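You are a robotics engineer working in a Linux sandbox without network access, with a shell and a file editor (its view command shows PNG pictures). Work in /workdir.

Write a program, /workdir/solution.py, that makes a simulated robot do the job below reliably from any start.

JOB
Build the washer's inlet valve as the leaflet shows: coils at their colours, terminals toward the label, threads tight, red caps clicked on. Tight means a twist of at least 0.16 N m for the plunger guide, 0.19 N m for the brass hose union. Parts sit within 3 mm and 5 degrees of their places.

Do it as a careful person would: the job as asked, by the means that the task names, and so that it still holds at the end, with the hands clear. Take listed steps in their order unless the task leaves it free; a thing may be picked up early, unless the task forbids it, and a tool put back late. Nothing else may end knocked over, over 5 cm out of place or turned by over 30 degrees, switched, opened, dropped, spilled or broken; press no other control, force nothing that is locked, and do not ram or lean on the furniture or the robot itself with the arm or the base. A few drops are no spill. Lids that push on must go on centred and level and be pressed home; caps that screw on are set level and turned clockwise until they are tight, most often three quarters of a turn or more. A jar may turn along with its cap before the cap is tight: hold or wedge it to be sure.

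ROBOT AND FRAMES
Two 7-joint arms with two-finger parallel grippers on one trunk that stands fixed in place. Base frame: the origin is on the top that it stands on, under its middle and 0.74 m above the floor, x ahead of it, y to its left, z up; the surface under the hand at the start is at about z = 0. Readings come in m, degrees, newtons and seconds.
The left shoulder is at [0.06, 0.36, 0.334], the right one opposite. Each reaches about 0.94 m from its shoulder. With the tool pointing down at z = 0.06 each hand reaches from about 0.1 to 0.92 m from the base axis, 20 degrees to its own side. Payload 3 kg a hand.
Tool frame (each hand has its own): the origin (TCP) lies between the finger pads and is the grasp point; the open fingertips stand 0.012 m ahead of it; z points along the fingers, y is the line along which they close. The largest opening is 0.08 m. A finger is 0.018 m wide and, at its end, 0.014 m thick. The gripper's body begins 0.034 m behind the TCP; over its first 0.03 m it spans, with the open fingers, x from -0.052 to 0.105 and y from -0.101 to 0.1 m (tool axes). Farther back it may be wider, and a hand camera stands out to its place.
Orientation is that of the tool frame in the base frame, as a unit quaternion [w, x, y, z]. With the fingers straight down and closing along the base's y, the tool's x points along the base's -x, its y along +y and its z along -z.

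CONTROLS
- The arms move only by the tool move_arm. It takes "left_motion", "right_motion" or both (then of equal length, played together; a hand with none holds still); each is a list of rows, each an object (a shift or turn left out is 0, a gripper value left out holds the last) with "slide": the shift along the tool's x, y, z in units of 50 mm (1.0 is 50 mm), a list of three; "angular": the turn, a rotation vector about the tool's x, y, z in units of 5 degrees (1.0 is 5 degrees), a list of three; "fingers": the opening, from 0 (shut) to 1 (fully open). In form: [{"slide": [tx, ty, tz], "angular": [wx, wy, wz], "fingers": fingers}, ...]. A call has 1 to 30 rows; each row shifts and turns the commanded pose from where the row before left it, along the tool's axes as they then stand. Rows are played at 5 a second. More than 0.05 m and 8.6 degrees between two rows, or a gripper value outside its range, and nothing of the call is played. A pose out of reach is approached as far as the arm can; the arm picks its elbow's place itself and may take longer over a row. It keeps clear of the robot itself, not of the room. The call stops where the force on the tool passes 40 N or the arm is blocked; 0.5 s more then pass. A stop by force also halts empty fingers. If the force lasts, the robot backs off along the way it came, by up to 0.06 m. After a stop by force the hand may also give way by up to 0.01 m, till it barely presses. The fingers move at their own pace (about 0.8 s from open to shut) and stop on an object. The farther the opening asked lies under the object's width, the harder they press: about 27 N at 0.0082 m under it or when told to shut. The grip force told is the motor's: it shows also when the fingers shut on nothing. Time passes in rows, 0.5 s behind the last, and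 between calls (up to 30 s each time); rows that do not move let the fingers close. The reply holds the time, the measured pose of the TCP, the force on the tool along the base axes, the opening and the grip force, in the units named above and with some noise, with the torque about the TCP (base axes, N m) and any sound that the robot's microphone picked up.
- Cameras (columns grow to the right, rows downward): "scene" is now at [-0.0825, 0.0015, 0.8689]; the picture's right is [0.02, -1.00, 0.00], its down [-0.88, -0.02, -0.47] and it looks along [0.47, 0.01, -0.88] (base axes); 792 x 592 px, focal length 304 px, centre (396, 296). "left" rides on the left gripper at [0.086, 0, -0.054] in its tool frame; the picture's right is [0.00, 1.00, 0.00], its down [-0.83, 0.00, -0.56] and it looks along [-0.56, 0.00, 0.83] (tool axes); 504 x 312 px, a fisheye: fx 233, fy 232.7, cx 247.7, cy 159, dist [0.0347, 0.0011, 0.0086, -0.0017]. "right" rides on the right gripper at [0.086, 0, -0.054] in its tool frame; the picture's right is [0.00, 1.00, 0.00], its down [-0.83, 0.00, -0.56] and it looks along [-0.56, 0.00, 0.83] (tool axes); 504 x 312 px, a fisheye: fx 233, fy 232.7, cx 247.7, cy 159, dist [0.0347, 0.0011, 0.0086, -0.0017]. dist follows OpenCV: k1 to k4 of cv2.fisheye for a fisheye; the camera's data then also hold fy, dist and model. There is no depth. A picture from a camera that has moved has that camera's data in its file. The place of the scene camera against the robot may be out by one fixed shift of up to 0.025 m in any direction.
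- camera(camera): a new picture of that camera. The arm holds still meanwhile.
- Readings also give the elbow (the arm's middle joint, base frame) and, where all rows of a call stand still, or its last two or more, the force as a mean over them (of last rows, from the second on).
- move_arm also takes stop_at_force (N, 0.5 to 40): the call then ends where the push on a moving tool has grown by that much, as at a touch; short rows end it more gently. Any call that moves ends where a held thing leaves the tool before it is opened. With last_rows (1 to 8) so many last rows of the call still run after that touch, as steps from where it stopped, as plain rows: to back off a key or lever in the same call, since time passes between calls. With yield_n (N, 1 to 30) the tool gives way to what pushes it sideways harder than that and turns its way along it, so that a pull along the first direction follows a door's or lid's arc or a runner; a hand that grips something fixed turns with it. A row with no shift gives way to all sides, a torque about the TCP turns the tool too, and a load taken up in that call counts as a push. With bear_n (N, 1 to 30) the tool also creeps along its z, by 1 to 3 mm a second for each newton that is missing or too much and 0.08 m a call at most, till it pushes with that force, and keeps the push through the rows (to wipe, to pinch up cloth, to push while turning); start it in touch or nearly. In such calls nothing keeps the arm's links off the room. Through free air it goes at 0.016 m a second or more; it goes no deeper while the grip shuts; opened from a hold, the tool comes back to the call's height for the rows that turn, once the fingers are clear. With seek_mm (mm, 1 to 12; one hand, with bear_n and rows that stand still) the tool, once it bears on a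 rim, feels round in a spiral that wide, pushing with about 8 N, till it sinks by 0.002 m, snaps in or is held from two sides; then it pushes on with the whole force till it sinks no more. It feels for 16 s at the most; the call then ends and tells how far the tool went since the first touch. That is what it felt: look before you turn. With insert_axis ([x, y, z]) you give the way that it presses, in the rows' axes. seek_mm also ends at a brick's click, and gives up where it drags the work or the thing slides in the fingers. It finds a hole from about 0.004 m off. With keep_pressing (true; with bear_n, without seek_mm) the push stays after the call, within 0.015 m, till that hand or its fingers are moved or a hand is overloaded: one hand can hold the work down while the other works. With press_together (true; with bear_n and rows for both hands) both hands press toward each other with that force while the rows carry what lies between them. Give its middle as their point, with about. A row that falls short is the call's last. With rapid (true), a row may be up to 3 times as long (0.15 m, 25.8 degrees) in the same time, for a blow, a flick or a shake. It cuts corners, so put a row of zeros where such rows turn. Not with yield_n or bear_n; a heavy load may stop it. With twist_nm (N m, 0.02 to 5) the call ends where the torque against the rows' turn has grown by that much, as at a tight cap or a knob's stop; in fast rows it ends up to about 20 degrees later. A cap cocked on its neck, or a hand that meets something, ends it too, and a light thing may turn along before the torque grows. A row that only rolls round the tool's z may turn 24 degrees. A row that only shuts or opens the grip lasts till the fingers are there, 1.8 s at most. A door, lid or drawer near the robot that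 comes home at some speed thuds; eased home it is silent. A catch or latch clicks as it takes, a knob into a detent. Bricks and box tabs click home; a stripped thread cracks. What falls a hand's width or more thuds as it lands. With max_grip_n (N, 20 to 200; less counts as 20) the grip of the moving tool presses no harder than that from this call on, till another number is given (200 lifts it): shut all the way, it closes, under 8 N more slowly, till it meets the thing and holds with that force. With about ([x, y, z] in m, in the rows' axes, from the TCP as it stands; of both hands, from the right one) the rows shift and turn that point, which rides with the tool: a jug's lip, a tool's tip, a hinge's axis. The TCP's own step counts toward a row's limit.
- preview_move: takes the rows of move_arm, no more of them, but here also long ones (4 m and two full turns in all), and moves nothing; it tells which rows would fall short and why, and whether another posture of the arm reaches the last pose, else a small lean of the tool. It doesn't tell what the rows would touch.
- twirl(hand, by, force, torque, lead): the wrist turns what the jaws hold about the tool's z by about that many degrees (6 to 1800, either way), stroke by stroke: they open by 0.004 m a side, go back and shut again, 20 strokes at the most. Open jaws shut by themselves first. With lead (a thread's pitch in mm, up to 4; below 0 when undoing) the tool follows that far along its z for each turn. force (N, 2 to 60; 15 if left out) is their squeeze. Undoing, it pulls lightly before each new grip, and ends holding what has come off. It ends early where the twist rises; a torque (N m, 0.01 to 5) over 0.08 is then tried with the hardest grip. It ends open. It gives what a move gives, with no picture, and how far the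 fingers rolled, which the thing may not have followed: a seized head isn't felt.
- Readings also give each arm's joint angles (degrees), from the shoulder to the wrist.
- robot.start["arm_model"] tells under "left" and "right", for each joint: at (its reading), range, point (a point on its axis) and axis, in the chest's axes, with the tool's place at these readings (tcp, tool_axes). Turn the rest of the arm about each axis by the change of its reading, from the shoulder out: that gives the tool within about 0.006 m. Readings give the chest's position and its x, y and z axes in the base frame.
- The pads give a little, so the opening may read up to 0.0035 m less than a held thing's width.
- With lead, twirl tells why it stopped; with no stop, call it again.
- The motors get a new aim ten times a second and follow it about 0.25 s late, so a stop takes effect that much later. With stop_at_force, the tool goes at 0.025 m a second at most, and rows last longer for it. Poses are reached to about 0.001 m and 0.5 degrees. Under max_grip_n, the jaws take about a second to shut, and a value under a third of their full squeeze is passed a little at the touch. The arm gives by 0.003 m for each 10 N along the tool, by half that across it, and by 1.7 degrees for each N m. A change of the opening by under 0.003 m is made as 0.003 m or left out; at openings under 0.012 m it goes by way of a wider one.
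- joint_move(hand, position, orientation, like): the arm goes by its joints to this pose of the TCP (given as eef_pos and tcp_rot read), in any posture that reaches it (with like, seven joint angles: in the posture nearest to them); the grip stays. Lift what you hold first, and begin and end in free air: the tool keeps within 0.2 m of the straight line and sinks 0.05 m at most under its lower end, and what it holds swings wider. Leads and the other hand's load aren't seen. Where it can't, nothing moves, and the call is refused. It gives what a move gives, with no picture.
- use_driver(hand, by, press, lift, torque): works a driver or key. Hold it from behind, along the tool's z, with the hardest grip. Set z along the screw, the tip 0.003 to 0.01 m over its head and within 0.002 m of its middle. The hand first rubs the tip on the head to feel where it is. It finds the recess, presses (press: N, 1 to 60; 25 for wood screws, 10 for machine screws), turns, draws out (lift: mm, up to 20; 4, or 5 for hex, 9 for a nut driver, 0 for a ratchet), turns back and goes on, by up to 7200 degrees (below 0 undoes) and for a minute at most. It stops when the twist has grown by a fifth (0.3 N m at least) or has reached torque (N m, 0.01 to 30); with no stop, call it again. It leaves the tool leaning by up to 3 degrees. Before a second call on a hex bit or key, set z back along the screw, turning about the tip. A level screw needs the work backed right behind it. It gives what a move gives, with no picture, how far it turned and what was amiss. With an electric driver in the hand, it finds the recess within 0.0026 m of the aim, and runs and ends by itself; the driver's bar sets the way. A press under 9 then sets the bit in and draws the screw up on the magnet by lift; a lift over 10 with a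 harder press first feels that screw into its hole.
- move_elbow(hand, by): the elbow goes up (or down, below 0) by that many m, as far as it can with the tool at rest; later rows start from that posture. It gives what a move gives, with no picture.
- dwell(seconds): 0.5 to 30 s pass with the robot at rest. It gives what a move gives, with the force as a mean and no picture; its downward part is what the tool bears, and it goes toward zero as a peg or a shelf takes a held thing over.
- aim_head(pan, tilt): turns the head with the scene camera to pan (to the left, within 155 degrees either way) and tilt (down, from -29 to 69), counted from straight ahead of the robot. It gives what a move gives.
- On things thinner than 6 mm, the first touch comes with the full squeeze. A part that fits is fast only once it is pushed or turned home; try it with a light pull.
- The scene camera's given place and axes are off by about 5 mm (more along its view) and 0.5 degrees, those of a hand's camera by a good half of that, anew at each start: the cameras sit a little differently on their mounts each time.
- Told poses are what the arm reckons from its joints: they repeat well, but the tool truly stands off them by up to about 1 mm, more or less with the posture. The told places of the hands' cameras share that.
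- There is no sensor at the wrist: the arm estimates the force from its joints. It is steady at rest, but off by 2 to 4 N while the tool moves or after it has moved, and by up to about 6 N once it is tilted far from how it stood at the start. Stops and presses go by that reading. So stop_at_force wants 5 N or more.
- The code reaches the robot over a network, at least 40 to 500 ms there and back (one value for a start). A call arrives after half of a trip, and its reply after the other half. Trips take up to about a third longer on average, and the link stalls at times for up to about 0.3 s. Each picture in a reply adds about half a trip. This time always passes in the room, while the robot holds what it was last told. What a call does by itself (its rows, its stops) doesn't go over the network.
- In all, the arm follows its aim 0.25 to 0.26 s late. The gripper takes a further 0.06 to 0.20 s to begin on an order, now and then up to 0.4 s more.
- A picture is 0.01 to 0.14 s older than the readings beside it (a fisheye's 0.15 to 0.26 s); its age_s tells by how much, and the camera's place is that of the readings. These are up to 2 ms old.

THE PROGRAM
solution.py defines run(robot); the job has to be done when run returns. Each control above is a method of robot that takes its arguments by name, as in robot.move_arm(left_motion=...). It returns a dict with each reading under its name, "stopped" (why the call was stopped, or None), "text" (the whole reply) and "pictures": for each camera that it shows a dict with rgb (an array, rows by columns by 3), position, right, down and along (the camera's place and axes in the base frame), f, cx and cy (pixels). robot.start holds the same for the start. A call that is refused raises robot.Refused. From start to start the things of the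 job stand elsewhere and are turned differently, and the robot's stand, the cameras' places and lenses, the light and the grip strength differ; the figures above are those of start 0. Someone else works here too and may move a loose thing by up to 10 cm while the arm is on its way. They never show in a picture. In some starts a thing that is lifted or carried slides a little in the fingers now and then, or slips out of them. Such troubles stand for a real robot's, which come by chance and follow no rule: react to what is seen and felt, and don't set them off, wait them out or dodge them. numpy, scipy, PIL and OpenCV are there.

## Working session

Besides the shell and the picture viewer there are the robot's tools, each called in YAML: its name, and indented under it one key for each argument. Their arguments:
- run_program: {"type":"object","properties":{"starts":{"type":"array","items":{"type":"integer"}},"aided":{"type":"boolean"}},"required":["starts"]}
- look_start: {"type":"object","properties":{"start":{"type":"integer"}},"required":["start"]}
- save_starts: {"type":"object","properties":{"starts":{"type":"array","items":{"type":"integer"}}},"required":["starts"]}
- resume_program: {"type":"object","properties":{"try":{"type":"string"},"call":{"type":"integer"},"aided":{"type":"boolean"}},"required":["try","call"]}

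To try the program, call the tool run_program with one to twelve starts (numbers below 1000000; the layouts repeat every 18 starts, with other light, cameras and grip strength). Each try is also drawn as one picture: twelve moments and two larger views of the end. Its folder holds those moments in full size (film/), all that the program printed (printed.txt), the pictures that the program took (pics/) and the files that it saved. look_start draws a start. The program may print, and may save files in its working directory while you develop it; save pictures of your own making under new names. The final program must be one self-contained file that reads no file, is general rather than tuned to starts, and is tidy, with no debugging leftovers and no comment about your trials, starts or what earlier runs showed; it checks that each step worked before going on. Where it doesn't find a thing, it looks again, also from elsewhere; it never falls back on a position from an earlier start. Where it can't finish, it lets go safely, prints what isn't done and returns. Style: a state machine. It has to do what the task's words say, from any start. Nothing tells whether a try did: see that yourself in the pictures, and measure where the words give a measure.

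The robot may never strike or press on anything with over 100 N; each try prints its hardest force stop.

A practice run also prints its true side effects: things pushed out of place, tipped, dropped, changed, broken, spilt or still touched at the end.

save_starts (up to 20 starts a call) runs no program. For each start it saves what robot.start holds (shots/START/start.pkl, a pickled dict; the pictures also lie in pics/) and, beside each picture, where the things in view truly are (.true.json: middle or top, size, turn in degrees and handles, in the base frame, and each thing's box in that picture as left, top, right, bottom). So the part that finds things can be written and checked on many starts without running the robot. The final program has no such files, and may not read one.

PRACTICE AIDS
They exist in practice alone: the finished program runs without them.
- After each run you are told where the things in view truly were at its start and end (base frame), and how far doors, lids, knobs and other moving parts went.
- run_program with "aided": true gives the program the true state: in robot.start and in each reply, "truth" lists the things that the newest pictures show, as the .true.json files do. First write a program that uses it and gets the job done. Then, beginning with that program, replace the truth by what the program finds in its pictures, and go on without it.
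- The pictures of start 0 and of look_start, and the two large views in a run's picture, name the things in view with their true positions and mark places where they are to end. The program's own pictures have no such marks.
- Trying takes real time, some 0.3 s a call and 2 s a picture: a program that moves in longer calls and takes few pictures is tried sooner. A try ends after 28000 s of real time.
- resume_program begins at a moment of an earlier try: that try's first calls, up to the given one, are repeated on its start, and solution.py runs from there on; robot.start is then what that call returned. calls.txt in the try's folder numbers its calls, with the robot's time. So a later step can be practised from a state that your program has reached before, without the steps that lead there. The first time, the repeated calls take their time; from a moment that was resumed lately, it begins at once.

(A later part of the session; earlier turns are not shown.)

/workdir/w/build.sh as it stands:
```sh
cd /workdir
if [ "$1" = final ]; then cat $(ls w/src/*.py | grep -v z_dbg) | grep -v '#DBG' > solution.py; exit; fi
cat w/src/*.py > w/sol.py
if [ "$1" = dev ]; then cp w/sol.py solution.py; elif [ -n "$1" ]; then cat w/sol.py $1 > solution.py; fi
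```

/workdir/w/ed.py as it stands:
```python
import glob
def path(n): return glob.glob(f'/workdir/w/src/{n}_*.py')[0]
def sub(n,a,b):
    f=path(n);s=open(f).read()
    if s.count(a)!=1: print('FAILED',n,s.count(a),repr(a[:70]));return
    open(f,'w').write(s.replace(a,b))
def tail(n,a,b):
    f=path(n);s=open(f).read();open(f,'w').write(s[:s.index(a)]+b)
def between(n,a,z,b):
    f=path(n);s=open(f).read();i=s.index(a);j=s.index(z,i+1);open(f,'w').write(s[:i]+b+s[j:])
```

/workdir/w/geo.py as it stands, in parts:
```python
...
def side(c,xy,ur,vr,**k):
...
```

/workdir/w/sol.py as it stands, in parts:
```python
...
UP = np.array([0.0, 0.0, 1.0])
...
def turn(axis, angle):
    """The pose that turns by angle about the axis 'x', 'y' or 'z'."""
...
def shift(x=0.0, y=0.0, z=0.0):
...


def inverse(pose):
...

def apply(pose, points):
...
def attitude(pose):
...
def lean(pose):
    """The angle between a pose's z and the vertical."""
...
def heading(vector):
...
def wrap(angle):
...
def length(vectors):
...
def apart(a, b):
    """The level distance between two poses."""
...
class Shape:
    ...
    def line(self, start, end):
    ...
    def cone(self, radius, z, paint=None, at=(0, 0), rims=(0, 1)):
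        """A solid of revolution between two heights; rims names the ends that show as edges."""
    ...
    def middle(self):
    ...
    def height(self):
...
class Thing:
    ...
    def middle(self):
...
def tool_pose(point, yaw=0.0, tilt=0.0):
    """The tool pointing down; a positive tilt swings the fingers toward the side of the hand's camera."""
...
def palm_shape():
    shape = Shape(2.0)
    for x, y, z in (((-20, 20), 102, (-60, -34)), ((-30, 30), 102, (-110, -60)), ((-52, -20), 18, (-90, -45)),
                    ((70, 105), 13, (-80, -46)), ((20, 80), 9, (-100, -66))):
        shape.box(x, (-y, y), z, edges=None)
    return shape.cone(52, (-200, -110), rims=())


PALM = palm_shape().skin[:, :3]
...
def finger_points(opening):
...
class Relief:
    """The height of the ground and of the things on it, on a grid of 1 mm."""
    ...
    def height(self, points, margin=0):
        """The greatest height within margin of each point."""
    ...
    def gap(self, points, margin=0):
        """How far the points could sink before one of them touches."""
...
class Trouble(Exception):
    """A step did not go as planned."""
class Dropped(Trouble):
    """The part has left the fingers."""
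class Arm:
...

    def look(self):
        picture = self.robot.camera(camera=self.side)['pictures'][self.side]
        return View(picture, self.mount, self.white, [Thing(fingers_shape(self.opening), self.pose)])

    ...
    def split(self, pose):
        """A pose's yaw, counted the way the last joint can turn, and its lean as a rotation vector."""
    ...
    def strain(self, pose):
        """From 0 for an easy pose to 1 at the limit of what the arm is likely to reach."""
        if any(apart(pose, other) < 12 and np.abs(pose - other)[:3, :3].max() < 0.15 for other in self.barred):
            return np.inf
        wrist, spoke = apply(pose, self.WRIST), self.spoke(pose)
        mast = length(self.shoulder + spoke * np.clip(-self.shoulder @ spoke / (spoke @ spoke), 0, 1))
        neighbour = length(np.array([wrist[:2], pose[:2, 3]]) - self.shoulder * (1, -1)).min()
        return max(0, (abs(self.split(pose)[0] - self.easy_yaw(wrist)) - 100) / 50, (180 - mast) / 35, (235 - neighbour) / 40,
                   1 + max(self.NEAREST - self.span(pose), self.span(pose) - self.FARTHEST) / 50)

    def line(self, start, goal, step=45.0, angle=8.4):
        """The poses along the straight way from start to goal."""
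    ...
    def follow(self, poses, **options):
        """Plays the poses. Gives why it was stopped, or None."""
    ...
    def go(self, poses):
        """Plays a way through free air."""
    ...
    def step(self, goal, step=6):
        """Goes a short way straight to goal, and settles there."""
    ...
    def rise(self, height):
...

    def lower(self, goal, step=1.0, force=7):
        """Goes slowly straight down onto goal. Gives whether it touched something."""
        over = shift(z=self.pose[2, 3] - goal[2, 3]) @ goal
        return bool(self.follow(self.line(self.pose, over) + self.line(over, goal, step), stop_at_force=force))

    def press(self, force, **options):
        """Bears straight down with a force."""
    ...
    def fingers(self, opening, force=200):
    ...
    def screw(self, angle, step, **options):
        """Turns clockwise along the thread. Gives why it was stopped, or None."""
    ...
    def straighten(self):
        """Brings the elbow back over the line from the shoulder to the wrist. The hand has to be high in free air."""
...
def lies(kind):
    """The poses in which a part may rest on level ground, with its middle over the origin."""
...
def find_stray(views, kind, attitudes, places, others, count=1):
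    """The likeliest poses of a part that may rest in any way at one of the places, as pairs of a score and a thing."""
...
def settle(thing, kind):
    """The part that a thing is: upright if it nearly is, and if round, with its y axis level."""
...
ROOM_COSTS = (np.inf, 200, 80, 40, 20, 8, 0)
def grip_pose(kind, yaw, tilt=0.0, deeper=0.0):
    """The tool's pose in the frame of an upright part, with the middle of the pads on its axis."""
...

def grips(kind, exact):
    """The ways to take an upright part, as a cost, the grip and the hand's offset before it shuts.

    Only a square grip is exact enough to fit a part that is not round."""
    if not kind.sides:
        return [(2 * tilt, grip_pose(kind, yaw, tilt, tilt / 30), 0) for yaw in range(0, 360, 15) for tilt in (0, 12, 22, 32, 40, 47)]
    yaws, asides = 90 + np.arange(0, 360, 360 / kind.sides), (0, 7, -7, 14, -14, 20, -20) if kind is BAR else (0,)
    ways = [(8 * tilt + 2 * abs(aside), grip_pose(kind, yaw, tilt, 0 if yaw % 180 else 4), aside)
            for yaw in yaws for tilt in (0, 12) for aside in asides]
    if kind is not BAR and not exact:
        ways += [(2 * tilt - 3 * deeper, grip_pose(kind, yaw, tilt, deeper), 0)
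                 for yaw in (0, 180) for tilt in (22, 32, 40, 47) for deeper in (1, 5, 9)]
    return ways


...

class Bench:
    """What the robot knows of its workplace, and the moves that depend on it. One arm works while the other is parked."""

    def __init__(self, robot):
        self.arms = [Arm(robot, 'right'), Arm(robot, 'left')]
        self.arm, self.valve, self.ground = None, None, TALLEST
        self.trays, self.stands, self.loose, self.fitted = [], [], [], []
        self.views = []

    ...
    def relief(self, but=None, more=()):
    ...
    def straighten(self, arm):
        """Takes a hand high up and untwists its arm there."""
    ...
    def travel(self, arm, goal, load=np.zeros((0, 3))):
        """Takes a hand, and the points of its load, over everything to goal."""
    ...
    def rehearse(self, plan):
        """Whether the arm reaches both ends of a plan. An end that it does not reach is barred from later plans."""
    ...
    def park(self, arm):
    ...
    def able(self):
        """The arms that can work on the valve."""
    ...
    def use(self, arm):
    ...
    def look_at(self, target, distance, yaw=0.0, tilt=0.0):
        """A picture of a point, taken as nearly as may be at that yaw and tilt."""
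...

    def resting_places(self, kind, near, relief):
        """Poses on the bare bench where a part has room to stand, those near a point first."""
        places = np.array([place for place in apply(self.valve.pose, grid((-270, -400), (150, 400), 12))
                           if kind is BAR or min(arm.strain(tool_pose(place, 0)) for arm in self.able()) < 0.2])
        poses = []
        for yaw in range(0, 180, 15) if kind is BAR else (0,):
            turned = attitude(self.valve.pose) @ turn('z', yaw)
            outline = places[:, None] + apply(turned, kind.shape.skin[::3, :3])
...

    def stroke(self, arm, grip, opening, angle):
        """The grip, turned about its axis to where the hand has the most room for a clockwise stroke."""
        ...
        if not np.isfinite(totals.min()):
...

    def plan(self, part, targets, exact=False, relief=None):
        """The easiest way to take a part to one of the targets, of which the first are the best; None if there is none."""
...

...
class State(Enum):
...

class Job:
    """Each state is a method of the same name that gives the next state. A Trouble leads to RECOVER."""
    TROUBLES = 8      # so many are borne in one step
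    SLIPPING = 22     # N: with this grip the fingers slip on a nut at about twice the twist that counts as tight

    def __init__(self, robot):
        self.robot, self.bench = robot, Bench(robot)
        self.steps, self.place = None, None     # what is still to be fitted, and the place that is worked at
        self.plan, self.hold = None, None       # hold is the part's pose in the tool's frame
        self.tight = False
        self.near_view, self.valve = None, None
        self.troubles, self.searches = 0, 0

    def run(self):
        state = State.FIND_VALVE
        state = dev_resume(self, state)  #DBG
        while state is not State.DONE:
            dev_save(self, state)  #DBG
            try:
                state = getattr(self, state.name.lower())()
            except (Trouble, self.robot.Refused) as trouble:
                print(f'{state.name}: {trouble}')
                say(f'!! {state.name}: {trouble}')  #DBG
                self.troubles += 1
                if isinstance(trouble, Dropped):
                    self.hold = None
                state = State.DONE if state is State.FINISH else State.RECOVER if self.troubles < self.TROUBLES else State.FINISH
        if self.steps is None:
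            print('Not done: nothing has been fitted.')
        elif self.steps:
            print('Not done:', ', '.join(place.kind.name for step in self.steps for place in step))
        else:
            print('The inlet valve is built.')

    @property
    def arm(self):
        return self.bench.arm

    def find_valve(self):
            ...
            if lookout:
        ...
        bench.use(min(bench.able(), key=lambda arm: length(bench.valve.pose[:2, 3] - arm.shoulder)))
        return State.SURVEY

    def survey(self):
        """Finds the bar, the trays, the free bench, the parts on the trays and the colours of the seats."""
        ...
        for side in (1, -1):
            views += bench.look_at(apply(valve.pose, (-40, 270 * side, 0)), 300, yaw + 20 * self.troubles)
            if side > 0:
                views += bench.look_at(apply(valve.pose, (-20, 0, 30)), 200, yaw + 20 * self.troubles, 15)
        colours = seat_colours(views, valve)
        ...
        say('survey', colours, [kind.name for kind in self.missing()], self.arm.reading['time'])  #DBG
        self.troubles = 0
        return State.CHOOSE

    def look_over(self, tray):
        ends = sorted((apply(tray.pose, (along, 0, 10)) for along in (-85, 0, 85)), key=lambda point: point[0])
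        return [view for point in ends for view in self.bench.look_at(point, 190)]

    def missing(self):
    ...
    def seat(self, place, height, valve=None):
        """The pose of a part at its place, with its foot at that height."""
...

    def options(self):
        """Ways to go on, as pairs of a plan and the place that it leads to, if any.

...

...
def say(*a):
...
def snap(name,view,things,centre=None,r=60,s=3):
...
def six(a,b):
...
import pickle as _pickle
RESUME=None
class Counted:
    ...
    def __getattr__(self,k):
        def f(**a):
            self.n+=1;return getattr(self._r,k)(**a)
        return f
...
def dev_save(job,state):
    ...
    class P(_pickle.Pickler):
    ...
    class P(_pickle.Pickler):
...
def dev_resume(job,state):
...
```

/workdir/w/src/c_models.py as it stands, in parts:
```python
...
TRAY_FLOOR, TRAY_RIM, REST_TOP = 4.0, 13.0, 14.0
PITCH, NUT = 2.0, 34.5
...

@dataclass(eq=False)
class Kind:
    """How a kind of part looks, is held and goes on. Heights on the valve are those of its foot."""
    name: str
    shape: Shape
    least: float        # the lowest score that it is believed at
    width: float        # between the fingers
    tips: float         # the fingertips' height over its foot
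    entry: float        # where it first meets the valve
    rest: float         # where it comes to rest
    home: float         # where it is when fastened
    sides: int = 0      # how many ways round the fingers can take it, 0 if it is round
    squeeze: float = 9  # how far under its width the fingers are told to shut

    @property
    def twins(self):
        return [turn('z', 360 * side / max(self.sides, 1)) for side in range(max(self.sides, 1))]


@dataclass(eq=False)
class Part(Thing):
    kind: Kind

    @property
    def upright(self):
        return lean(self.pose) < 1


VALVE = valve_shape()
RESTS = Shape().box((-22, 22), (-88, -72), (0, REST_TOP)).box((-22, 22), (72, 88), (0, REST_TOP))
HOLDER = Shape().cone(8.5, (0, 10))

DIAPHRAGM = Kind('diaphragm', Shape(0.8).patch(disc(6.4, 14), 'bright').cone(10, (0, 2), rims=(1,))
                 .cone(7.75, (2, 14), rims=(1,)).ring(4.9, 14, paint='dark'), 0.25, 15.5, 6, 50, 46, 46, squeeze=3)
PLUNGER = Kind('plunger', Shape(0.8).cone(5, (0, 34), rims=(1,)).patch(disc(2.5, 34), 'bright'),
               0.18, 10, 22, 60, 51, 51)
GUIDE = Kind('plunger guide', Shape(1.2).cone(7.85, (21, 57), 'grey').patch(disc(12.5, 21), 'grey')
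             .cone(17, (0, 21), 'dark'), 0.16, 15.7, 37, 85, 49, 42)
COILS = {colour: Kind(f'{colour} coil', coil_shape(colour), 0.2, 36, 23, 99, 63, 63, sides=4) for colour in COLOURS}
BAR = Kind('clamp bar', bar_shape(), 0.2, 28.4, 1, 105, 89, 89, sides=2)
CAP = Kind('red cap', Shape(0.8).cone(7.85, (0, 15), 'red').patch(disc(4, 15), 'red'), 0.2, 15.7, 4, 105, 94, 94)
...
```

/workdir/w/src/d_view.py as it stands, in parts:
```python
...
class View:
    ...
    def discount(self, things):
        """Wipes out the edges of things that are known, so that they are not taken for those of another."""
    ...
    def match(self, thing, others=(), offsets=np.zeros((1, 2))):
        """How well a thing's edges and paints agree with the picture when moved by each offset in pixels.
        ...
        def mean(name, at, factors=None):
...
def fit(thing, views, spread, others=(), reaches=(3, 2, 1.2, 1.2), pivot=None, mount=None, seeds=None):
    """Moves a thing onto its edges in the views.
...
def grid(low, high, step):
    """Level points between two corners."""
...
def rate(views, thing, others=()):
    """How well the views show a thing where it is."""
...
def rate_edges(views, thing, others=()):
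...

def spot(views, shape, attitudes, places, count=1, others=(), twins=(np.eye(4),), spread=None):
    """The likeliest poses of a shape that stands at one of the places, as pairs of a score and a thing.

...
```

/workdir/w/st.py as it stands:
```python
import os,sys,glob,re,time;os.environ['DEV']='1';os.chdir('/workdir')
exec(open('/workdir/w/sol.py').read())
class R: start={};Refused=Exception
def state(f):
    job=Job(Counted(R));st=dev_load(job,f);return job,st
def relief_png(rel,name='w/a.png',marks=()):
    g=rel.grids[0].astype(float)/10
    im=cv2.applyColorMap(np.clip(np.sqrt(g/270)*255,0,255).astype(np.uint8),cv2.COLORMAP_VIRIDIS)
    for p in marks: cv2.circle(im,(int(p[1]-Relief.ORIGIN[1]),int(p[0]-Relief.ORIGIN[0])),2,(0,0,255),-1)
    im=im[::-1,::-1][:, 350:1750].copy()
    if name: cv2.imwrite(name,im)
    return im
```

```bash
cd /workdir/w; python3 - <<'E'
from ed import *
# ---- seeing
sub('d','''def spot(views,''','''def fit_height(thing, views, rises, others=()):
    """Moves a thing up by that one of the rises at which it shows best, if it does so clearly."""
    scores = [rate(views, Thing(thing.shape, shift(z=rise) @ thing.pose), others) for rise in (0, *rises)]
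    say('   rises', np.round(100 * np.array(scores)).astype(int)) if max(scores) > 1.15 * scores[0] else None  #DBG
    if max(scores) > 1.25 * scores[0] + 0.06:
        thing.pose = shift(z=(0, *rises)[np.argmax(scores)]) @ thing.pose


def spot(views,''')
# ---- room
sub('e','''    return shape.cone(52, (-200, -110), rims=())''','''    return shape.cone((64, 52), (-240, -110), rims=())''')
sub('f','(180 - mast) / 35','(197 - mast) / 35')
sub('f','''    def lower(self, goal''','''    def lift(self, height):
        """Rises gently. Gives whether what it holds came along."""
        return not self.follow(self.line(self.pose, shift(z=height) @ self.pose, 5), stop_at_force=15)

    def lower(self, goal''')
sub('f','''    def look(self):''','''    @property
    def holding(self):
        return self.grip_force > 0.6

    def look(self):''')
sub('f','''    @property
    def grip_force(self):
        return self.reading[f'{self.side}_grasp_force']

    @property
    def holding(self):
        return self.grip_force > 0.6
''','''    @property
    def holding(self):
        return self.reading[f'{self.side}_grasp_force'] > 0.6
''')
# ---- bench
between('h','def grips(kind','class Bench','''@dataclass
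class Plan:
    """A way to take a part to a target, which may be a place on the valve.

    grip is the tool's pose in the part's frame, width the part's between the fingers, aside the hand's offset before it shuts."""
    cost: float
    part: Part
    grip: np.ndarray
    width: float
    aside: float = 0
    arm: Arm = None
    target: np.ndarray = None
    place: Part = None

    @property
    def opening(self):
        return self.width + 10 + 2 * abs(self.aside)

    @property
    def take(self):
        return self.part.pose @ self.grip @ shift(y=self.aside)


def exact_grips(part):
    """The ways to take a part that are exact enough to fit it."""
    kind = part.kind
    if not part.upright:
        return []
    if kind is BAR:
        return [Plan(8 * tilt + 2 * abs(aside) + abs(along), part, shift(y=along) @ grip_pose(kind, yaw, tilt), kind.width, aside)
                for yaw in (90, 270) for tilt in (0, 12) for aside in (0, 7, -7, 14, -14, 20, -20) for along in (0, 29, -29)]
    if kind.sides:
        return [Plan(8 * tilt, part, grip_pose(kind, yaw, tilt, 0 if yaw % 180 else 4), kind.width)
                for yaw in range(0, 360, 90) for tilt in (0, 12)]
    return [Plan(2 * tilt, part, grip_pose(kind, yaw, tilt, tilt / 30), kind.width)
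            for yaw in range(0, 360, 15) for tilt in (0, 12, 22, 32, 40, 47)]


def rough_grips(part):
    """The ways to take a part, however it lies, that are good enough to move it."""
    kind, body, plans = part.kind, Relief(0, [part]), []
    if kind.sides or 20 < lean(part.pose) < 160:
        axes = [0] if kind is BAR else [0, 1] if kind.sides else [1]
        yaws = [heading(part.pose[:, axis]) + side for axis in axes if abs(part.pose[2, axis]) < 0.6 for side in (90, -90)]
    else:
        yaws = range(0, 360, 30)
    points = ([(0, y, 2.5) for y in (0, 29, -29, 80, -80)] if kind is BAR else
              [(0, 0, min(kind.tips + 6.5, kind.shape.height - 4) + more) for more in (0, 4)])
    for yaw, tilt, point, depth in itertools.product(yaws, (-28, -20, -10, 0, 12, 22, 32, 40, 47), points, (3.5, 6.5, 9.5, 12)):
        take = tool_pose(apply(part.pose, point), yaw, tilt) @ shift(z=-depth)
        x, y, z = apply(inverse(take), part.skin).T
        width = 2 * np.abs(y[(np.abs(x) < 10) & (z < 12.5)]).max(initial=0)
        if -3 < width - kind.width < 11 and body.gap(apply(take, PALM), 3) > 1:
            cost = abs(tilt) + 8 * depth + 10 * abs(width - kind.width) + length(np.subtract(point, points[0]))
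            plans.append(Plan(cost, part, inverse(part.pose) @ take, width))
    return plans


def turnings(plan):
    """How a part can be put down on the origin by tilting the hand, as pairs of a cost and its pose.

    It had best come to stand; else it is put down as it lay, or on its side if it was upside down."""
    kind, before = plan.part.kind, lean(plan.part.pose)
    tilt = np.degrees(np.arcsin(plan.take[2, 0]))
    for more in {0, before, -before} | ({47 - tilt, 55 - tilt, 62 - tilt} if before > 40 else set()):
        turned = attitude(plan.take @ turn('y', more) @ inverse(plan.grip))
        after, skin = lean(turned), apply(turned, plan.part.shape.skin[:, :3])
        turned = shift(*-skin.mean(0)[:2], -skin[:, 2].min()) @ turned
        lift = max(0, 5.5 - apply(turned @ plan.grip, PALM)[:, 2].min(), 1 - apply(turned @ plan.grip, finger_points(30))[:, 2].min())
        stands = after < (9 if kind is PLUNGER else 35 if kind is BAR else 24)
        if -29 < tilt + more < 63 and lift < 10 and (stands or not more or (before > 135 and after < 110)):
            yield 8 * lift + (4 * after if stands else 300 + 3 * after), shift(z=lift) @ turned


''')
sub('h','''        self.trays, self.stands, self.loose, self.fitted = [], [], [], []
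''','''        self.trays, self.stands, self.loose, self.fitted = [], [], [], []
''')
between('h','    def resting_places','    def stroke','''    def look_round(self, target, distance, yaws):
        return [view for yaw in yaws for view in self.look_at(target, distance, yaw)]

    def surface(self, centre, radius, step):
        """The points round a centre on which a stray part might rest."""
        points = centre * (1, 1, 0) + grid((-radius, -radius), (radius, radius), step)
        points = points[(length((points - centre)[:, :2]) <= radius) & (np.abs(apply(inverse(self.valve.pose), points)[:, 1]) < 430)]
        rests = [stand for stand in self.stands if stand.shape is RESTS]
        points[:, 2] = Relief(0, [self.valve, *self.trays, *rests, *self.fitted]).height(points)
        return points[(Relief(self.ground, self.loose).height(points) < 3)]

''')
tail('h','    def plan(self','''    def plan(self, ways, targets, here, there, onward=None):
        """The easiest of the ways to take a part to a target, or None.

        here and there are the reliefs at the two ends. targets gives the pairs of a cost and a pose for a way, the cheapest
        first; onward tells whether the job can go on from such a pose."""
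        known = {}

        def once(test, pose, *arguments):
            key = (test, *np.round(pose, 2).flat, *arguments)
            if key not in known:
                known[key] = test(pose, *arguments)
            return known[key]

        def effort(arm, pose, relief, opening):
            room = ROOM_COSTS[once(relief.room, pose, round(opening))]
            strain = max(arm.strain(pose), arm.strain(shift(z=40) @ pose)) if np.isfinite(room) else np.inf
            return 60 * strain ** 2 + room if strain < 1 else np.inf

        plans = [replace(way, arm=arm, cost=way.cost + 25 * (arm is not self.arm) + effort(arm, way.take, here, way.opening))
                 for arm in self.able() for way in ways]
        best, least = None, np.inf
        for plan in sorted(plans, key=lambda plan: plan.cost):
            if plan.cost >= least:
                break
            yaw = plan.arm.split(plan.take)[0]
            for extra, target in targets(plan):
                cost, put = plan.cost + extra + 0.05 * abs(yaw - plan.arm.split(plan.arm.pose)[0]), target @ plan.grip
                if cost >= least:
                    break
                cost += abs(plan.arm.split(put)[0] - yaw) * (0.05 + 0.01 * min(180 - lean(put), 40))
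                if cost < least:
                    cost += effort(plan.arm, put, there, plan.width + 6)
                if cost < least and (not onward or once(onward, target)):
                    best, least = replace(plan, cost=cost, target=target), cost
        return best

    def shunt(self, part, fitting, there, again=True):
        """A plan that sets a part down on the bench or a tray, so that fitting finds a plan for it or it can be stood up."""
        kind, front = part.kind, apply(self.valve.pose, (-150, 0, 0))
        places = apply(self.valve.pose, grid((-270, -400), (150, 400), 12 if kind is BAR else 20))
        places[:, 2] = there.height(places)
        places = places[np.isin(places[:, 2], (0, TRAY_FLOOR)) & (there.height(places, 14) == places[:, 2])]
        spots = {}

        def spread(turned):
            found = []
            for yaw in range(0, 360, 15 if kind is BAR else 30):
                pose = turn('z', yaw + heading(self.valve.pose[:, 0]) - heading(turned[:, 1]) + 90) @ turned
                outline = places[:, None] + apply(pose, part.shape.skin[::5, :3])
                level = (there.height(outline, 14).max(1) == places[:, 2]) & (there.height(outline).min(1) == places[:, 2])
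                found += [(0.3 * length(place - front), place, pose) for place in places[level]]
            found.sort(key=lambda spot: spot[0])
            return [(cost, shift(*place) @ pose) for cost, place, pose in found[:300] + found[300::13]]

        def targets(plan):
            found = []
            for cost, turned in turnings(plan):
                key = tuple(np.round(turned[2], 2))
                if again or lean(turned) < 40:
                    spots[key] = spots[key] if key in spots else spread(turned)
                    found += [(cost + more, pose) for more, pose in spots[key]]
            return sorted(found, key=lambda pair: pair[0])

        def onward(pose):
            if lean(pose) < 40:
                return fitting(Part(kind.shape, shift(*pose[:3, 3] * (1, 1, 0), there.height(pose[:3, 3])) @ turn('z', heading(pose[:, 1]) - 90), kind), there)
            moved = settle(Thing(part.shape, pose), kind)
            return lean(part.pose) > 135 or any(way.take[2, 0] < 0 and there.room(way.take, round(way.opening)) > 2 and lean(turned) < 40
                       and min(arm.strain(way.take) for arm in self.able()) < 0.7 for way in rough_grips(moved) for _, turned in turnings(way))

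        return self.plan(exact_grips(part) + rough_grips(part), targets, self.relief(part), there, onward)
''')
E
cat e_fall.txt | tail -n +7
```

```text
5.10  diaphragm      tilt   0 dist   3 rank 0 score 0.64 err 1.5 lean 2 | false  | 34s
5.13  diaphragm      tilt   0 dist  14 rank 0 score 0.41 err 0.7 lean 1 | false  | 32s
```

```bash
cd /workdir/w; python3 - <<'E'
from ed import *
tail('h','    def shunt(self','''    def resting_poses(self, part, turned, relief):
        """Where a part that is turned so has room on the bench or a tray, as pairs of a cost and a pose."""
        valve, fine = self.valve.pose, part.kind is BAR
        places, front = apply(valve, grid((-270, -400), (150, 400), 12 if fine else 20)), apply(valve, (-150, 0, 0))
        places[:, 2] = relief.height(places)
        places, found = places[np.isin(places[:, 2], (0, TRAY_FLOOR))], []
        for yaw in range(0, 360, 15 if fine else 30):
            pose = turn('z', yaw + heading(valve[:, 1]) - heading(turned[:, 1])) @ turned
            outline = places[:, None] + apply(pose, part.shape.skin[::5, :3])
            level = (relief.height(outline, 14).max(1) == places[:, 2]) & (relief.height(outline).min(1) == places[:, 2])
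            found += [(0.3 * length(place - front), place, pose) for place in places[level]]
        found.sort(key=lambda spot: spot[0])
        return [(cost, shift(*place) @ pose) for cost, place, pose in found[:300] + found[300::13]]

    def can_stand_up(self, part, relief):
        """Whether a part that lies so can be stood up in one move."""
        return any(relief.room(way.take, round(way.opening)) > 2 and min(arm.strain(way.take) for arm in self.able()) < 0.7
                   and any(lean(turned) < 40 for _, turned in turnings(way)) for way in rough_grips(part))

    def shunt(self, part, fitting, there):
        """A plan that sets a part down where fitting finds a plan for it, or else where it can be stood up."""
        known = {}

        def targets(plan):
            found = []
            for cost, turned in turnings(plan):
                key = tuple(np.round(turned[2], 2))
                if key not in known:
                    known[key] = self.resting_poses(part, turned, there)
                found += [(cost + more, pose) for more, pose in known[key]]
            return sorted(found, key=lambda pair: pair[0])

        def onward(pose):
            if lean(pose) < 40:
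                standing = shift(*pose[:2, 3], there.height(pose[:3, 3])) @ turn('z', heading(pose[:, 1]) - 90)
                return fitting(Part(part.kind.shape, standing, part.kind), there)
            return lean(part.pose) > 135 or self.can_stand_up(replace(part, pose=pose), there)

        return self.plan(exact_grips(part) + rough_grips(part), targets, self.relief(part), there, onward)
''')
between('i','class Job:','    @property\n    def arm(self)','''class Job:
    """Each state is a method of the same name that gives the next state. A Trouble leads to RECOVER."""
    TRIES = 16        # so many plans and troubles are borne for one part
    SLIPPING = 22     # N: with this grip the fingers slip on a nut at about twice the twist that counts as tight

    def __init__(self, robot):
        self.robot, self.bench = robot, Bench(robot)
        self.steps = None                       # what is still to be fitted
        self.plan, self.origin = None, None     # the move under way, and where its part was taken from
        self.hold = None                        # the part's pose in the tool's frame
        self.near_view, self.valve = None, None
        self.leads, self.mirages = [], []       # where to look for missing parts, and where one was seen but not felt
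        self.resume, self.tries = State.FIND_VALVE, 0

    def run(self):
        state = State.FIND_VALVE
        state = dev_resume(self, state)  #DBG
        while state is not State.DONE:
            dev_save(self, state)  #DBG
            try:
                state = getattr(self, state.name.lower())()
            except (Trouble, self.robot.Refused) as trouble:
                print(f'{state.name}: {trouble}')
                say(f'!! {state.name}: {trouble}')  #DBG
                self.tries += 1
                if isinstance(trouble, Dropped) and self.hold is not None:
                    self.hold = None
                    self.lose(self.arm.pose[:3, 3])
                state = State.DONE if state is State.FINISH else State.RECOVER if self.tries < self.TRIES else State.FINISH
        if self.steps is None:
            print('Not done: nothing has been fitted.')
        elif self.steps:
            print('Not done:', ', '.join(place.kind.name for step in self.steps for place in step))
        else:
            print('The inlet valve is built.')

''')
sub('i','''        return State.SURVEY

    def survey''','''        self.resume = State.SURVEY
        return State.SURVEY

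    def survey''')
sub('i','''yaw + 20 * self.troubles)
''','''yaw + 20 * self.tries)
''')
sub('i','yaw + 20 * self.troubles, 15','yaw + 20 * self.tries, 15')
sub('i','''        self.troubles = 0
        return State.CHOOSE

    def look_over(self, tray):
        ends = sorted((apply(tray.pose, (along, 0, 10)) for along in (-85, 0, 85)), key=lambda point: point[0])
        return [view for point in ends for view in self.bench.look_at(point, 190)]
''','''        self.lose(*(apply(tray.pose, (along, 0, 0)) for tray in bench.trays for along in (-70, 70)))
        self.tries = 0
        return State.CHOOSE

    def look_over(self, tray):
        ends = sorted((apply(tray.pose, (along, 0, 10)) for along in (-85, 0, 85)), key=lambda point: point[0])
        return [view for point in ends for view in self.bench.look_at(point, 190)]

    def lose(self, *points):
        """Notes that parts may be missing: they are to be looked for round the points, and then all over the bench."""
        everywhere = apply(self.bench.valve.pose, grid((-190, -340), (130, 340), 160 + 10 * np.array(0)))
        self.leads = 2 * [*points, *sorted(everywhere, key=lambda point: length(point - points[0]))]
''')
sub('i',"grid((-190, -340), (130, 340), 160 + 10 * np.array(0))","grid((-200, -320), (120, 320), 160)")
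tail('i','    def options(self)','''    def fitting(self, part, relief):
        """The easiest plan that fits a part, or None. A part that is at an open place of its kind stays with that place."""
        kind = part.kind
        place = min((place for step in self.steps for place in step if place.kind is kind),
                    key=lambda place: apart(self.seat(place, 0), part.pose) > 25)
        twins = kind.twins if kind is BAR else [np.eye(4)] if kind.sides else [turn('z', yaw) for yaw in range(0, 360, 15)]
        targets = [(0, self.seat(place, kind.rest) @ twin) for twin in twins]
        plan = self.bench.plan(exact_grips(part), lambda _: targets, relief, relief)
        return plan and replace(plan, place=place)

    def next_plan(self):
        """The plan to go on with, or None.

        The bar is moved first of all if the coils would keep the hand from it. A part that lies on the valve goes before
        the others of its step. A part that can't be fitted as it is taken is set down elsewhere first."""
        bench = self.bench
        earlier = [place for step in itertools.takewhile(lambda step: step[0].kind is not BAR, self.steps) for place in step]
        for bar in (part for part in bench.loose if part.kind is BAR and earlier):
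            built = bench.relief(bar, [Thing(place.shape, self.seat(place, place.kind.home)) for place in earlier])
            plan = None if self.fitting(bar, built) else bench.shunt(bar, self.fitting, built)
            if plan:
                return plan
        parts = [part for part in bench.loose if any(part.kind is place.kind for place in self.steps[0])]
        parts = [part for part in parts if part.pose[2, 3] > 30] or parts
        plans = [self.fitting(part, bench.relief(part)) for part in parts]
        if not any(plans):
            plans = [bench.shunt(part, self.fitting, bench.relief(part)) for part in parts]
        return min(filter(None, plans), key=lambda plan: plan.cost, default=None)

    def choose(self):
        """Picks the next move, and makes sure that the arm reaches both its ends."""
        self.resume = State.CHOOSE
        if self.steps and self.missing() and self.leads:
            return State.SEARCH
        self.tries += 1
        if not self.steps or self.tries > self.TRIES:
            return State.FINISH
        for _ in range(20):
            self.plan = self.next_plan()
            if not self.plan:
                break
            p = self.plan; say(f'== [{self.robot.n}] {p.part.kind.name} t{p.arm.reading["time"]:.0f}', p.arm.side, f'cost {p.cost:.0f} at', p.part.pose[:3, 3], f'lean {lean(p.part.pose):.0f}>{lean(p.target):.0f} yaw {p.arm.split(p.take)[0]:.0f}>{p.arm.split(p.target @ p.grip)[0]:.0f} tilt {np.degrees(np.arcsin(p.take[2, 0])):.0f}>{np.degrees(np.arcsin((p.target @ p.grip)[2, 0])):.0f} aside {p.aside} to', p.target[:3, 3], 'q3', p.arm.reading[p.arm.side + '_joint angles'][2])  #DBG
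            if self.bench.rehearse(self.plan):
                return State.LOCATE
        if not self.plan and not any(arm.barred for arm in self.bench.arms):
            print('The next part is not found or can not be taken.')
            return State.FINISH
        for arm in self.bench.arms:
            arm.barred.clear()
        self.tries += 3
        raise Trouble('no arm reaches the next part')

    def search(self):
        """Looks round the next lead for the missing parts, and at each likely one again from close by."""
        bench, centre = self.bench, self.leads.pop(0)
        places = bench.surface(centre, 120, 2)
        if len(places) < 1000:
            return State.CHOOSE
        others = bench.others() + bench.stands
        yaws = 40 * len(self.leads) + np.array([0, 120, 240])
        views = [view.discount(others) for view in bench.look_round(centre * (1, 1, 0) + 20 * UP, 220, sorted(wrap(yaws)))]
        for kind in self.missing():
            seats = [self.seat(place, kind.rest)[:3, 3] for place in self.steps[0] if place.kind is kind]
            found = find_stray(views, kind, lies(kind), np.vstack([places, *seats]), others, 4)
            say(f'search {kind.name}', centre, *(f'{score:.2f}@{thing.middle.round()}/{lean(thing.pose):.0f}' for score, thing in found))  #DBG
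            for score, thing in found:
                if score > 0.22 and all(length(thing.middle - mirage) > 10 for mirage in self.mirages) and self.confirm(thing, kind):
                    break
        return State.CHOOSE

    def confirm(self, thing, kind):
        """Looks at a thing from both its ends and from the side. Gives whether it is a part of that kind, which is noted."""
        bench = self.bench
        others = bench.others() + bench.stands
        yaws = sorted(wrap(heading(thing.pose[:, 2]) + np.array([0, 90, 180])))
        views = [view.discount(others) for view in bench.look_round(thing.middle, 200 if kind is BAR else 120, yaws)]
        foot = np.array([*thing.middle[:2], thing.skin[:, 2].min()])
        attitudes = [*lies(kind), shift(*-foot) @ thing.pose]
        places = np.vstack([foot + grid((-4, -4), (4, 4), 1), bench.surface(foot, 6, 1)])
        found = [pair for tilt in sorted({round(lean(turned) / 45) for turned in attitudes})
                 for pair in find_stray(views, kind, [turned for turned in attitudes if round(lean(turned) / 45) == tilt], places, others)]
        score, thing = max(found, key=lambda pair: pair[0], default=(0, None))
        say('   confirm', *(f'{score:.2f}@{thing.middle.round(1)}/{lean(thing.pose):.0f}' for score, thing in found))  #DBG
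        [snap('confirm', view, [thing], thing.middle, 60, 2) for view in views if thing]  #DBG
        if score > 0.3:
            bench.loose.append(settle(thing, kind))
        return score > 0.3

    def locate(self):
        """Looks at the part and its neighbours from just above it."""
        bench, plan = self.bench, self.plan
        part, kind = plan.part, plan.part.kind
        bench.use(plan.arm)
        bench.travel(self.arm, shift(z=max(45, part.skin[:, 2].max() + 32 - plan.take[2, 3])) @ plan.take)
        self.arm.fingers(80 if kind.sides else 50)
        view = self.near_view = self.arm.look()
        places, spread = part.pose[:3, 3] + grid((-6, -6), (6, 6), 1), (1.5, 1.5, 0, 0, 0, 6 * (kind.sides > 0 or not part.upright))
        found = spot([view], part.shape.bare, [attitude(part.pose)], places, 1, bench.others(part), spread=spread)
        gone = [other for other in bench.loose if other is not part and apart(other.pose, part.pose) < 100
                and is_gone(view, other, bench.others(other))]
        say('   locate', [(round(float(s), 2), six(part.pose, t.pose)) for s, t in found], [other.kind.name for other in gone])  #DBG
        if not found or found[0][0] < 0.3:
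            gone.append(part)
        if gone:
            snap('lost', view, gone, part.middle, 150, 2)  #DBG
            bench.loose = [other for other in bench.loose if other not in gone]
            self.lose(*(other.pose[:3, 3] for other in gone))
            raise Trouble(f'the {gone[0].kind.name} is no longer where it was')
        part.pose = found[0][1].pose
        return State.GRASP

    def grasp(self):
        """Comes down round the part, shuts the fingers on it and lifts it."""
        bench, plan, arm = self.bench, self.plan, self.arm
        part, kind = plan.part, plan.part.kind
        arm.fingers(plan.opening)
        arm.go(arm.line(arm.pose, shift(z=part.skin[:, 2].max() + 20 - plan.take[2, 3]) @ plan.take, 10))
        if arm.lower(plan.take, 2.5, 8) and arm.pose[2, 3] > plan.take[2, 3] + 2:
            say('   met', six(plan.take, arm.pose), arm.reading[arm.side + '_wrist_force'], arm.reading['stopped'])  #DBG
            arm.barred.append(plan.take)
            raise Trouble('the fingers met something on their way down')
        view = arm.look()
        before = part.pose  #DBG
        fit(part, [self.near_view, view], [1, 1, 0.7, 0, 0, 2 * bool(kind.sides)], bench.others(part), (2, 1.5, 1.2))
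        snap('grasp', view, [part], part.middle)  #DBG
        hold = inverse(arm.pose) @ part.pose
        say('   grasp', rate([view], part, bench.others(part)), 'refit', six(before, part.pose), 'off', six(inverse(plan.grip), hold))  #DBG
        hold[:3, :3], hold[1, 3] = inverse(plan.grip)[:3, :3], inverse(plan.grip)[1, 3]
        for _ in range(3):
            arm.fingers(kind.width - kind.squeeze)
            say('   width', arm.opening, plan.width, arm.reading[arm.side + '_grasp_force'])  #DBG
            if arm.opening < plan.width + 2 or not plan.place:
                break
            arm.fingers(plan.opening)      # a finger has caught the wider part below
            arm.rise(1.2)
            hold[:3, 3] -= 1.2 * arm.pose[2, :3]
        bench.loose.remove(part)
        self.origin = part.pose
        self.lose(part.middle)
        if not arm.holding:
            self.mirages.append(part.middle)
        if not arm.holding or (arm.opening < plan.width - 4 and plan.place and kind is not DIAPHRAGM):
            raise Trouble(f'the fingers have not shut on the {kind.name} as they should')
        if not arm.lift(24):
            raise Trouble(f'the {kind.name} does not come along')
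        self.hold = hold
        self.look_in_hand()
        return State.INSERT if plan.place else State.SET_DOWN

    def carry(self, target):
        self.bench.travel(self.arm, target @ inverse(self.hold), apply(self.hold, self.plan.part.shape.skin[:, :3]))

    def look_in_hand(self):
        """Takes a picture, and learns from it how the part sits in the fingers, in which it may have slid."""
        view, part, tool = self.arm.look(), self.plan.part, self.arm.pose
        if not self.arm.holding:
            raise Dropped(f'the {part.kind.name} is not in the fingers')
        part.pose = tool @ self.hold
        fit_height(part, [view], np.arange(-11, 5, 1.0))
        pivot = shift(*tool[:3, 3]) @ turn('z', heading(np.cross(tool[:3, 1], UP)))
        fit(part, [view], [0.5, 0.3, 0.5, 0, 1.5, 0.3 * bool(part.kind.sides)], reaches=(3, 2, 1.2, 1.2), pivot=pivot)
        say('   in hand', rate_edges([view], part), rate([view], part), six(pivot, part.pose @ inverse(tool @ self.hold) @ pivot), self.arm.opening, self.arm.reading[self.arm.side + '_grasp_force'])  #DBG
        snap('hand', view, [part], part.middle, 70, 2)  #DBG
        self.hold = inverse(tool) @ part.pose
        return view

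    def refit_valve(self, view, others):
        """The valve's pose as the working arm reckons it here."""
        valve = Thing(VALVE, self.arm.valve)
        fit(valve, [view], [0.5, 0.5, 0.3, 0, 0, 0.15], [*self.bench.fitted, *others], (2, 1.5, 1.2))
        say('   valve', six(self.arm.valve, valve.pose))  #DBG
        return valve.pose

    def sink(self, target, leeway):
        """Lowers the part till it touches, and feels for the way in where it catches. Gives whether it got to the target."""
        arm = self.arm

        def over():
            return (arm.pose @ self.hold)[2, 3] - target[2, 3]

        arm.lower(shift(z=-2) @ target @ inverse(self.hold))
        say('   touch', over(), (arm.pose @ self.hold - target)[:2, 3], arm.reading[arm.side + '_wrist_force'], bool(arm.reading['stopped']), arm.heard)  #DBG
        if over() > leeway:
            self.look_in_hand()
        for _ in range(3):
            if over() > leeway:
                arm.press(9, seek_mm=3)
                say('   seek', over(), (arm.pose @ self.hold - target)[:2, 3], arm.reading['stopped'], arm.heard)  #DBG
            if over() > leeway:
                arm.lower(shift(z=-2 - over()) @ arm.pose)
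            if apart(arm.pose @ self.hold, target) > 5:
                return False
        return over() <= leeway

    def insert(self):
        """Lowers the part onto its place; a cap is pressed till it clicks."""
        arm, plan, kind = self.arm, self.plan, self.plan.part.kind
        self.carry(shift(z=kind.entry + 12 - kind.rest) @ plan.target)
        view = self.look_in_hand()
        self.valve = self.refit_valve(view, [plan.part])
        snap('hover', view, [plan.part, Thing(VALVE, self.valve), *self.bench.fitted], None, s=2)  #DBG
        target = self.valve @ inverse(self.bench.valve.pose) @ plan.target
        for height in (7, 3):
            arm.lower(shift(z=kind.entry + height - kind.rest) @ target @ inverse(self.hold))
        if not self.sink(target, 5 if kind is CAP else 1.5):
            arm.barred.append(plan.target @ plan.grip)
            raise Trouble(f'the {kind.name} does not go in')
        for force in (17, 24, 30):
            if kind is CAP and not arm.heard:
                arm.press(force)
                say('   press', force, (arm.pose @ self.hold - target)[:3, 3], arm.heard)  #DBG
        if kind is CAP and not arm.heard:
            raise Trouble('the cap does not click')
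        self.resume = State.CHECK
        self.let_go()
        return State.CHECK

    def let_go(self):
        self.hold = None
        self.arm.fingers(self.plan.width + 6)
        self.arm.rise(self.plan.part.shape.height - self.plan.part.kind.tips + 25)

    def set_down(self):
        """Puts the part down. Unless it was upright all along, it is then looked for anew."""
        plan, part = self.plan, self.plan.part
        self.carry(shift(z=14) @ plan.target)
        self.look_in_hand()
        self.arm.lower(shift(z=4) @ plan.target @ inverse(self.hold), 2)
        self.sink(plan.target, 6)
        part.pose = shift(*(self.arm.pose @ self.hold - plan.target)[:2, 3]) @ plan.target
        self.lose(part.middle)
        if part.upright and part.shape is part.kind.shape:
            self.bench.loose.append(part)
        self.let_go()
        return State.CHOOSE

    def seated(self, height):
        """Whether the part shows at its place with its foot at that height, if need be from other sides too."""
        bench, kind = self.bench, self.plan.part.kind
        due = self.seat(self.plan.place, height, self.valve)
        self.arm.fingers(60)
        views, others = [self.arm.look()], bench.others()
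        for yaw in (0, -70, 70, None):
            part = Thing(kind.shape, due)
            fit_height(part, views, np.arange(-4, 13, 1.0), others)
            fit(part, views, [0.5, 0.5, 1.5, 0, 0, 1.5 * bool(kind.sides)], others)
            say('   check', rate_edges(views, part, others), rate(views, part, others), six(due, part.pose))  #DBG
            snap('check', views[-1], [part, *others[:1 + len(bench.fitted)]], part.middle, 90, 2)  #DBG
            if rate_edges(views, part, others) > 0.33 and apart(part.pose, due) < 1.5 and -3.5 < part.pose[2, 3] - height < 2:
                return True
            if yaw is not None:
                views += bench.look_at(part.middle, 130, heading(due[:, 0]) * 0 + yaw)
        return False

    def check(self):
        """Looks whether the part stands at its place. If not, it is looked for like a fallen one."""
        kind = self.plan.part.kind
        if not self.seated(kind.rest):
            self.resume = State.CHOOSE
            self.lose(self.plan.target[:3, 3])
            raise Trouble(f'the {kind.name} is not seen at its place')
        return State.RUN_DOWN if kind.home < kind.rest else self.tick_off()

    def tick_off(self):
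        place = self.plan.place
        self.bench.fitted.append(Part(place.shape, self.seat(place, place.kind.home), place.kind))
        self.steps[0].remove(place)
        self.steps = [step for step in self.steps if step]
        self.tries = 0
        return State.CHOOSE

    def straddle(self, grip, width, angle):
        """Brings the open fingers down round the part at its place, turned so that a stroke has room. Gives that pose."""
        arm, kind = self.plan.arm, self.plan.part.kind
        self.bench.use(arm)
        grip = self.bench.stroke(arm, grip, width + 8, angle)
        say('   stroke', arm.split(grip)[0], self.bench.relief().room(grip, width + 8))  #DBG
        arm.fingers(width + 10)
        self.bench.travel(arm, shift(z=kind.rest + kind.shape.height + 25 - grip[2, 3]) @ grip)
        if arm.lower(shift(z=9) @ grip, 2.5, 8) or (arm.lower(grip) and arm.pose[2, 3] > grip[2, 3] + 2):
            say('   met', six(grip, arm.pose), arm.reading[arm.side + '_wrist_force'], arm.reading['stopped'])  #DBG
            raise Trouble('the fingers met something on their way down')
        return grip

    def run_down(self):
        """Spins the part down its thread by its slim top, which leaves room for long strokes."""
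        self.resume = State.RUN_DOWN
        arm, kind = self.plan.arm, self.plan.part.kind
        angle, depth = 180 if kind is GUIDE else 80, kind.rest - kind.home
        grip = self.straddle(self.seat(self.plan.place, kind.rest, self.valve) @ grip_pose(kind, 0), kind.width, angle)
        for sunk in np.arange(0, depth + 1, PITCH * angle / 360):
            arm.step(shift(z=-min(sunk, depth)) @ grip)
            arm.fingers(0, self.SLIPPING)
            stopped = arm.screw(angle, 5)
            say('   run', sunk, stopped, arm.pose[2, 3] - grip[2, 3], arm.reading[arm.side + '_wrist_force'], arm.opening, arm.heard) if stopped or arm.heard else None  #DBG
            arm.fingers(kind.width + 8)
        arm.rise(kind.shape.height - kind.tips + 20)
        return State.TIGHTEN

    def tighten(self):
        """Turns the part by its nut till the twist rises twice running, and each time on till the fingers slip."""
        arm, kind = self.plan.arm, self.plan.part.kind
        grip = self.straddle(self.seat(self.plan.place, kind.home, self.valve) @ tool_pose((0, 0, kind.shape.height - 31)), NUT, 30)
        rises = 0
        for _ in range(20):
            arm.fingers(0, self.SLIPPING)
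            rises = rises + 1 if 'torque' in (arm.screw(20, 2, twist_nm=0.2) or '') else 0
            say('   turn', rises, six(grip, arm.pose), arm.opening, (arm.reading['stopped'] or '')[:60], arm.heard)  #DBG
            arm.screw(10, 2)
            arm.fingers(NUT + 8)
            if rises == 2:
                break
            arm.step(grip)
        arm.rise(68)
        if rises < 2 or not self.seated(kind.home):
            self.tries += 4
            raise Trouble(f'the {kind.name} is not tight at its seat')
        return self.tick_off()

    def recover(self):
        """Puts a part that is still held back where it came from; else lets go and takes the hand up."""
        if self.hold is not None:
            self.plan = replace(self.plan, target=self.origin, place=None)
            return State.SET_DOWN
        arm = self.arm
        if arm and arm.pose[2, 3] < 150:
            if arm.holding:
                arm.fingers(arm.opening + 8)
            arm.rise(min(50, 155 - arm.pose[2, 3]))
        return self.resume

    def finish(self):
        """Sets down what is still held, and parks the hands."""
        if self.hold is not None:
            with contextlib.suppress(Trouble):
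                self.arm.lower(shift(z=-self.arm.pose[2, 3]) @ self.arm.pose, 2)
            self.let_go()
        for arm in self.bench.arms:
            if arm.holding:
                arm.fingers(arm.opening + 8)
            try:
                self.bench.park(arm)
            except Trouble:
                self.bench.straighten(arm)
        return State.DONE


def run(robot):
    robot = Counted(robot)  #DBG
    Job(robot).run()
''')
sub('i',"heading(due[:, 0]) * 0 + yaw","yaw")
sub('d','''def spot(views,''','''def is_gone(view, thing, others):
    """Whether a thing should show plainly, and doesn't."""
    scores, sight = view.match(thing, others, grid((-5, -5), (5, 5), 1)[:, :2])
    say('   neighbour', thing.kind.name, scores.max(), sight.min()) if sight.min() > 0.8 and scores.max() < 0.2 else None  #DBG
    return sight.min() > 0.8 and scores.max() < 0.1


def spot(views,''')
sub('z','''            self.n+=1;return''','''            if self.n>1700 or _os.times()[4]-_t0>1500: raise SystemExit('dev limit')
            self.n+=1;return''')
sub('z',"RESUME=None","RESUME=None;_t0=_os.times()[4]")
E
cat e_fall.txt | tail -n +9; cd ..; bash w/build.sh; cat > w/dry.py <<'E'
exec(open('/workdir/w/st.py').read())
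from multiprocessing import Pool
def one(f):
    job,st=state(f);b=job.bench;job.leads=[];out=[f[5:16]+f' valve {b.valve.pose[1,3]:.0f}:'];t=time.time()
    for n in range(30):
        if not job.steps: break
        p=job.next_plan()
        if not p: out.append('STUCK '+job.steps[0][0].kind.name);break
        b.arm=p.arm
        tl=np.degrees(np.arcsin(p.take[2,0]))
        if p.cost>100 or not p.place: out.append(f"{p.part.kind.name[-9:]}/{p.arm.side[0]} c{p.cost:.0f} t{tl:.0f}"+(f" a{p.aside} >{p.target[:2,3].round()}" if not p.place else ''))
        if p.place: b.loose.remove(p.part);job.plan=p;job.tick_off()
        else: p.part.pose=p.target
    return ' | '.join(out)+f' ({time.time()-t:.0f}s)'
fs=[]
for d in sys.argv[1:]:
    c=sorted(glob.glob(d+'/st_*.pkl'),key=lambda f:int(f.split('_')[-1][:-4]))
    c=[f for f in c[:6] if state(f)[1] is State.CHOOSE]
    fs+=c[:1]
with Pool(2) as P:
    for t in P.imap(one,fs): print(t,flush=True)
E
OMP_NUM_THREADS=1 timeout 500 python3 w/dry.py runs/041_start2[0-3]
```

```text
5.15  diaphragm      tilt 103 dist  44 rank 0 score 0.24 err 1.5 lean 106 | false  | 25s
12.7  flow limiter   tilt  90 dist 162 rank 0 score 0.65 err 0.5 lean 91 | false  | 23s
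16.2  flow limiter   tilt  90 dist  29 rank 0 score 0.38 err 2.3 lean 90 | false 0.29[-49, 34, 25] | 58s
2.9   flow limiter   tilt  59 dist   5 rank 5 score 0.03 err 6.0 lean 88 | false  | 52s
5.6   flow limiter   tilt   0 dist   1 rank 0 score 0.48 err 0.9 lean 0 | false  | 15s
041_start20 valve -50: | clamp bar/r c35 t-0 a0 >[202. -18.] | diaphragm/l c146 t32 | diaphragm/l c170 t47 (31s)
041_start21 valve -100: | clamp bar/r c84 t-0 a14 >[203. -44.] | diaphragm/l c173 t40 | reen coil/r c90 t40 a0 >[ 161. -100.] | reen coil/r c133 t12 (39s)
041_start23 valve 0: | clamp bar/l c103 t-0 a-14 >[214. -27.] | diaphragm/l c161 t40 | reen coil/r c122 t40 a0 >[160. -39.] | clamp bar/r c217 t12 a0 >[214. -39.] (29s)
```

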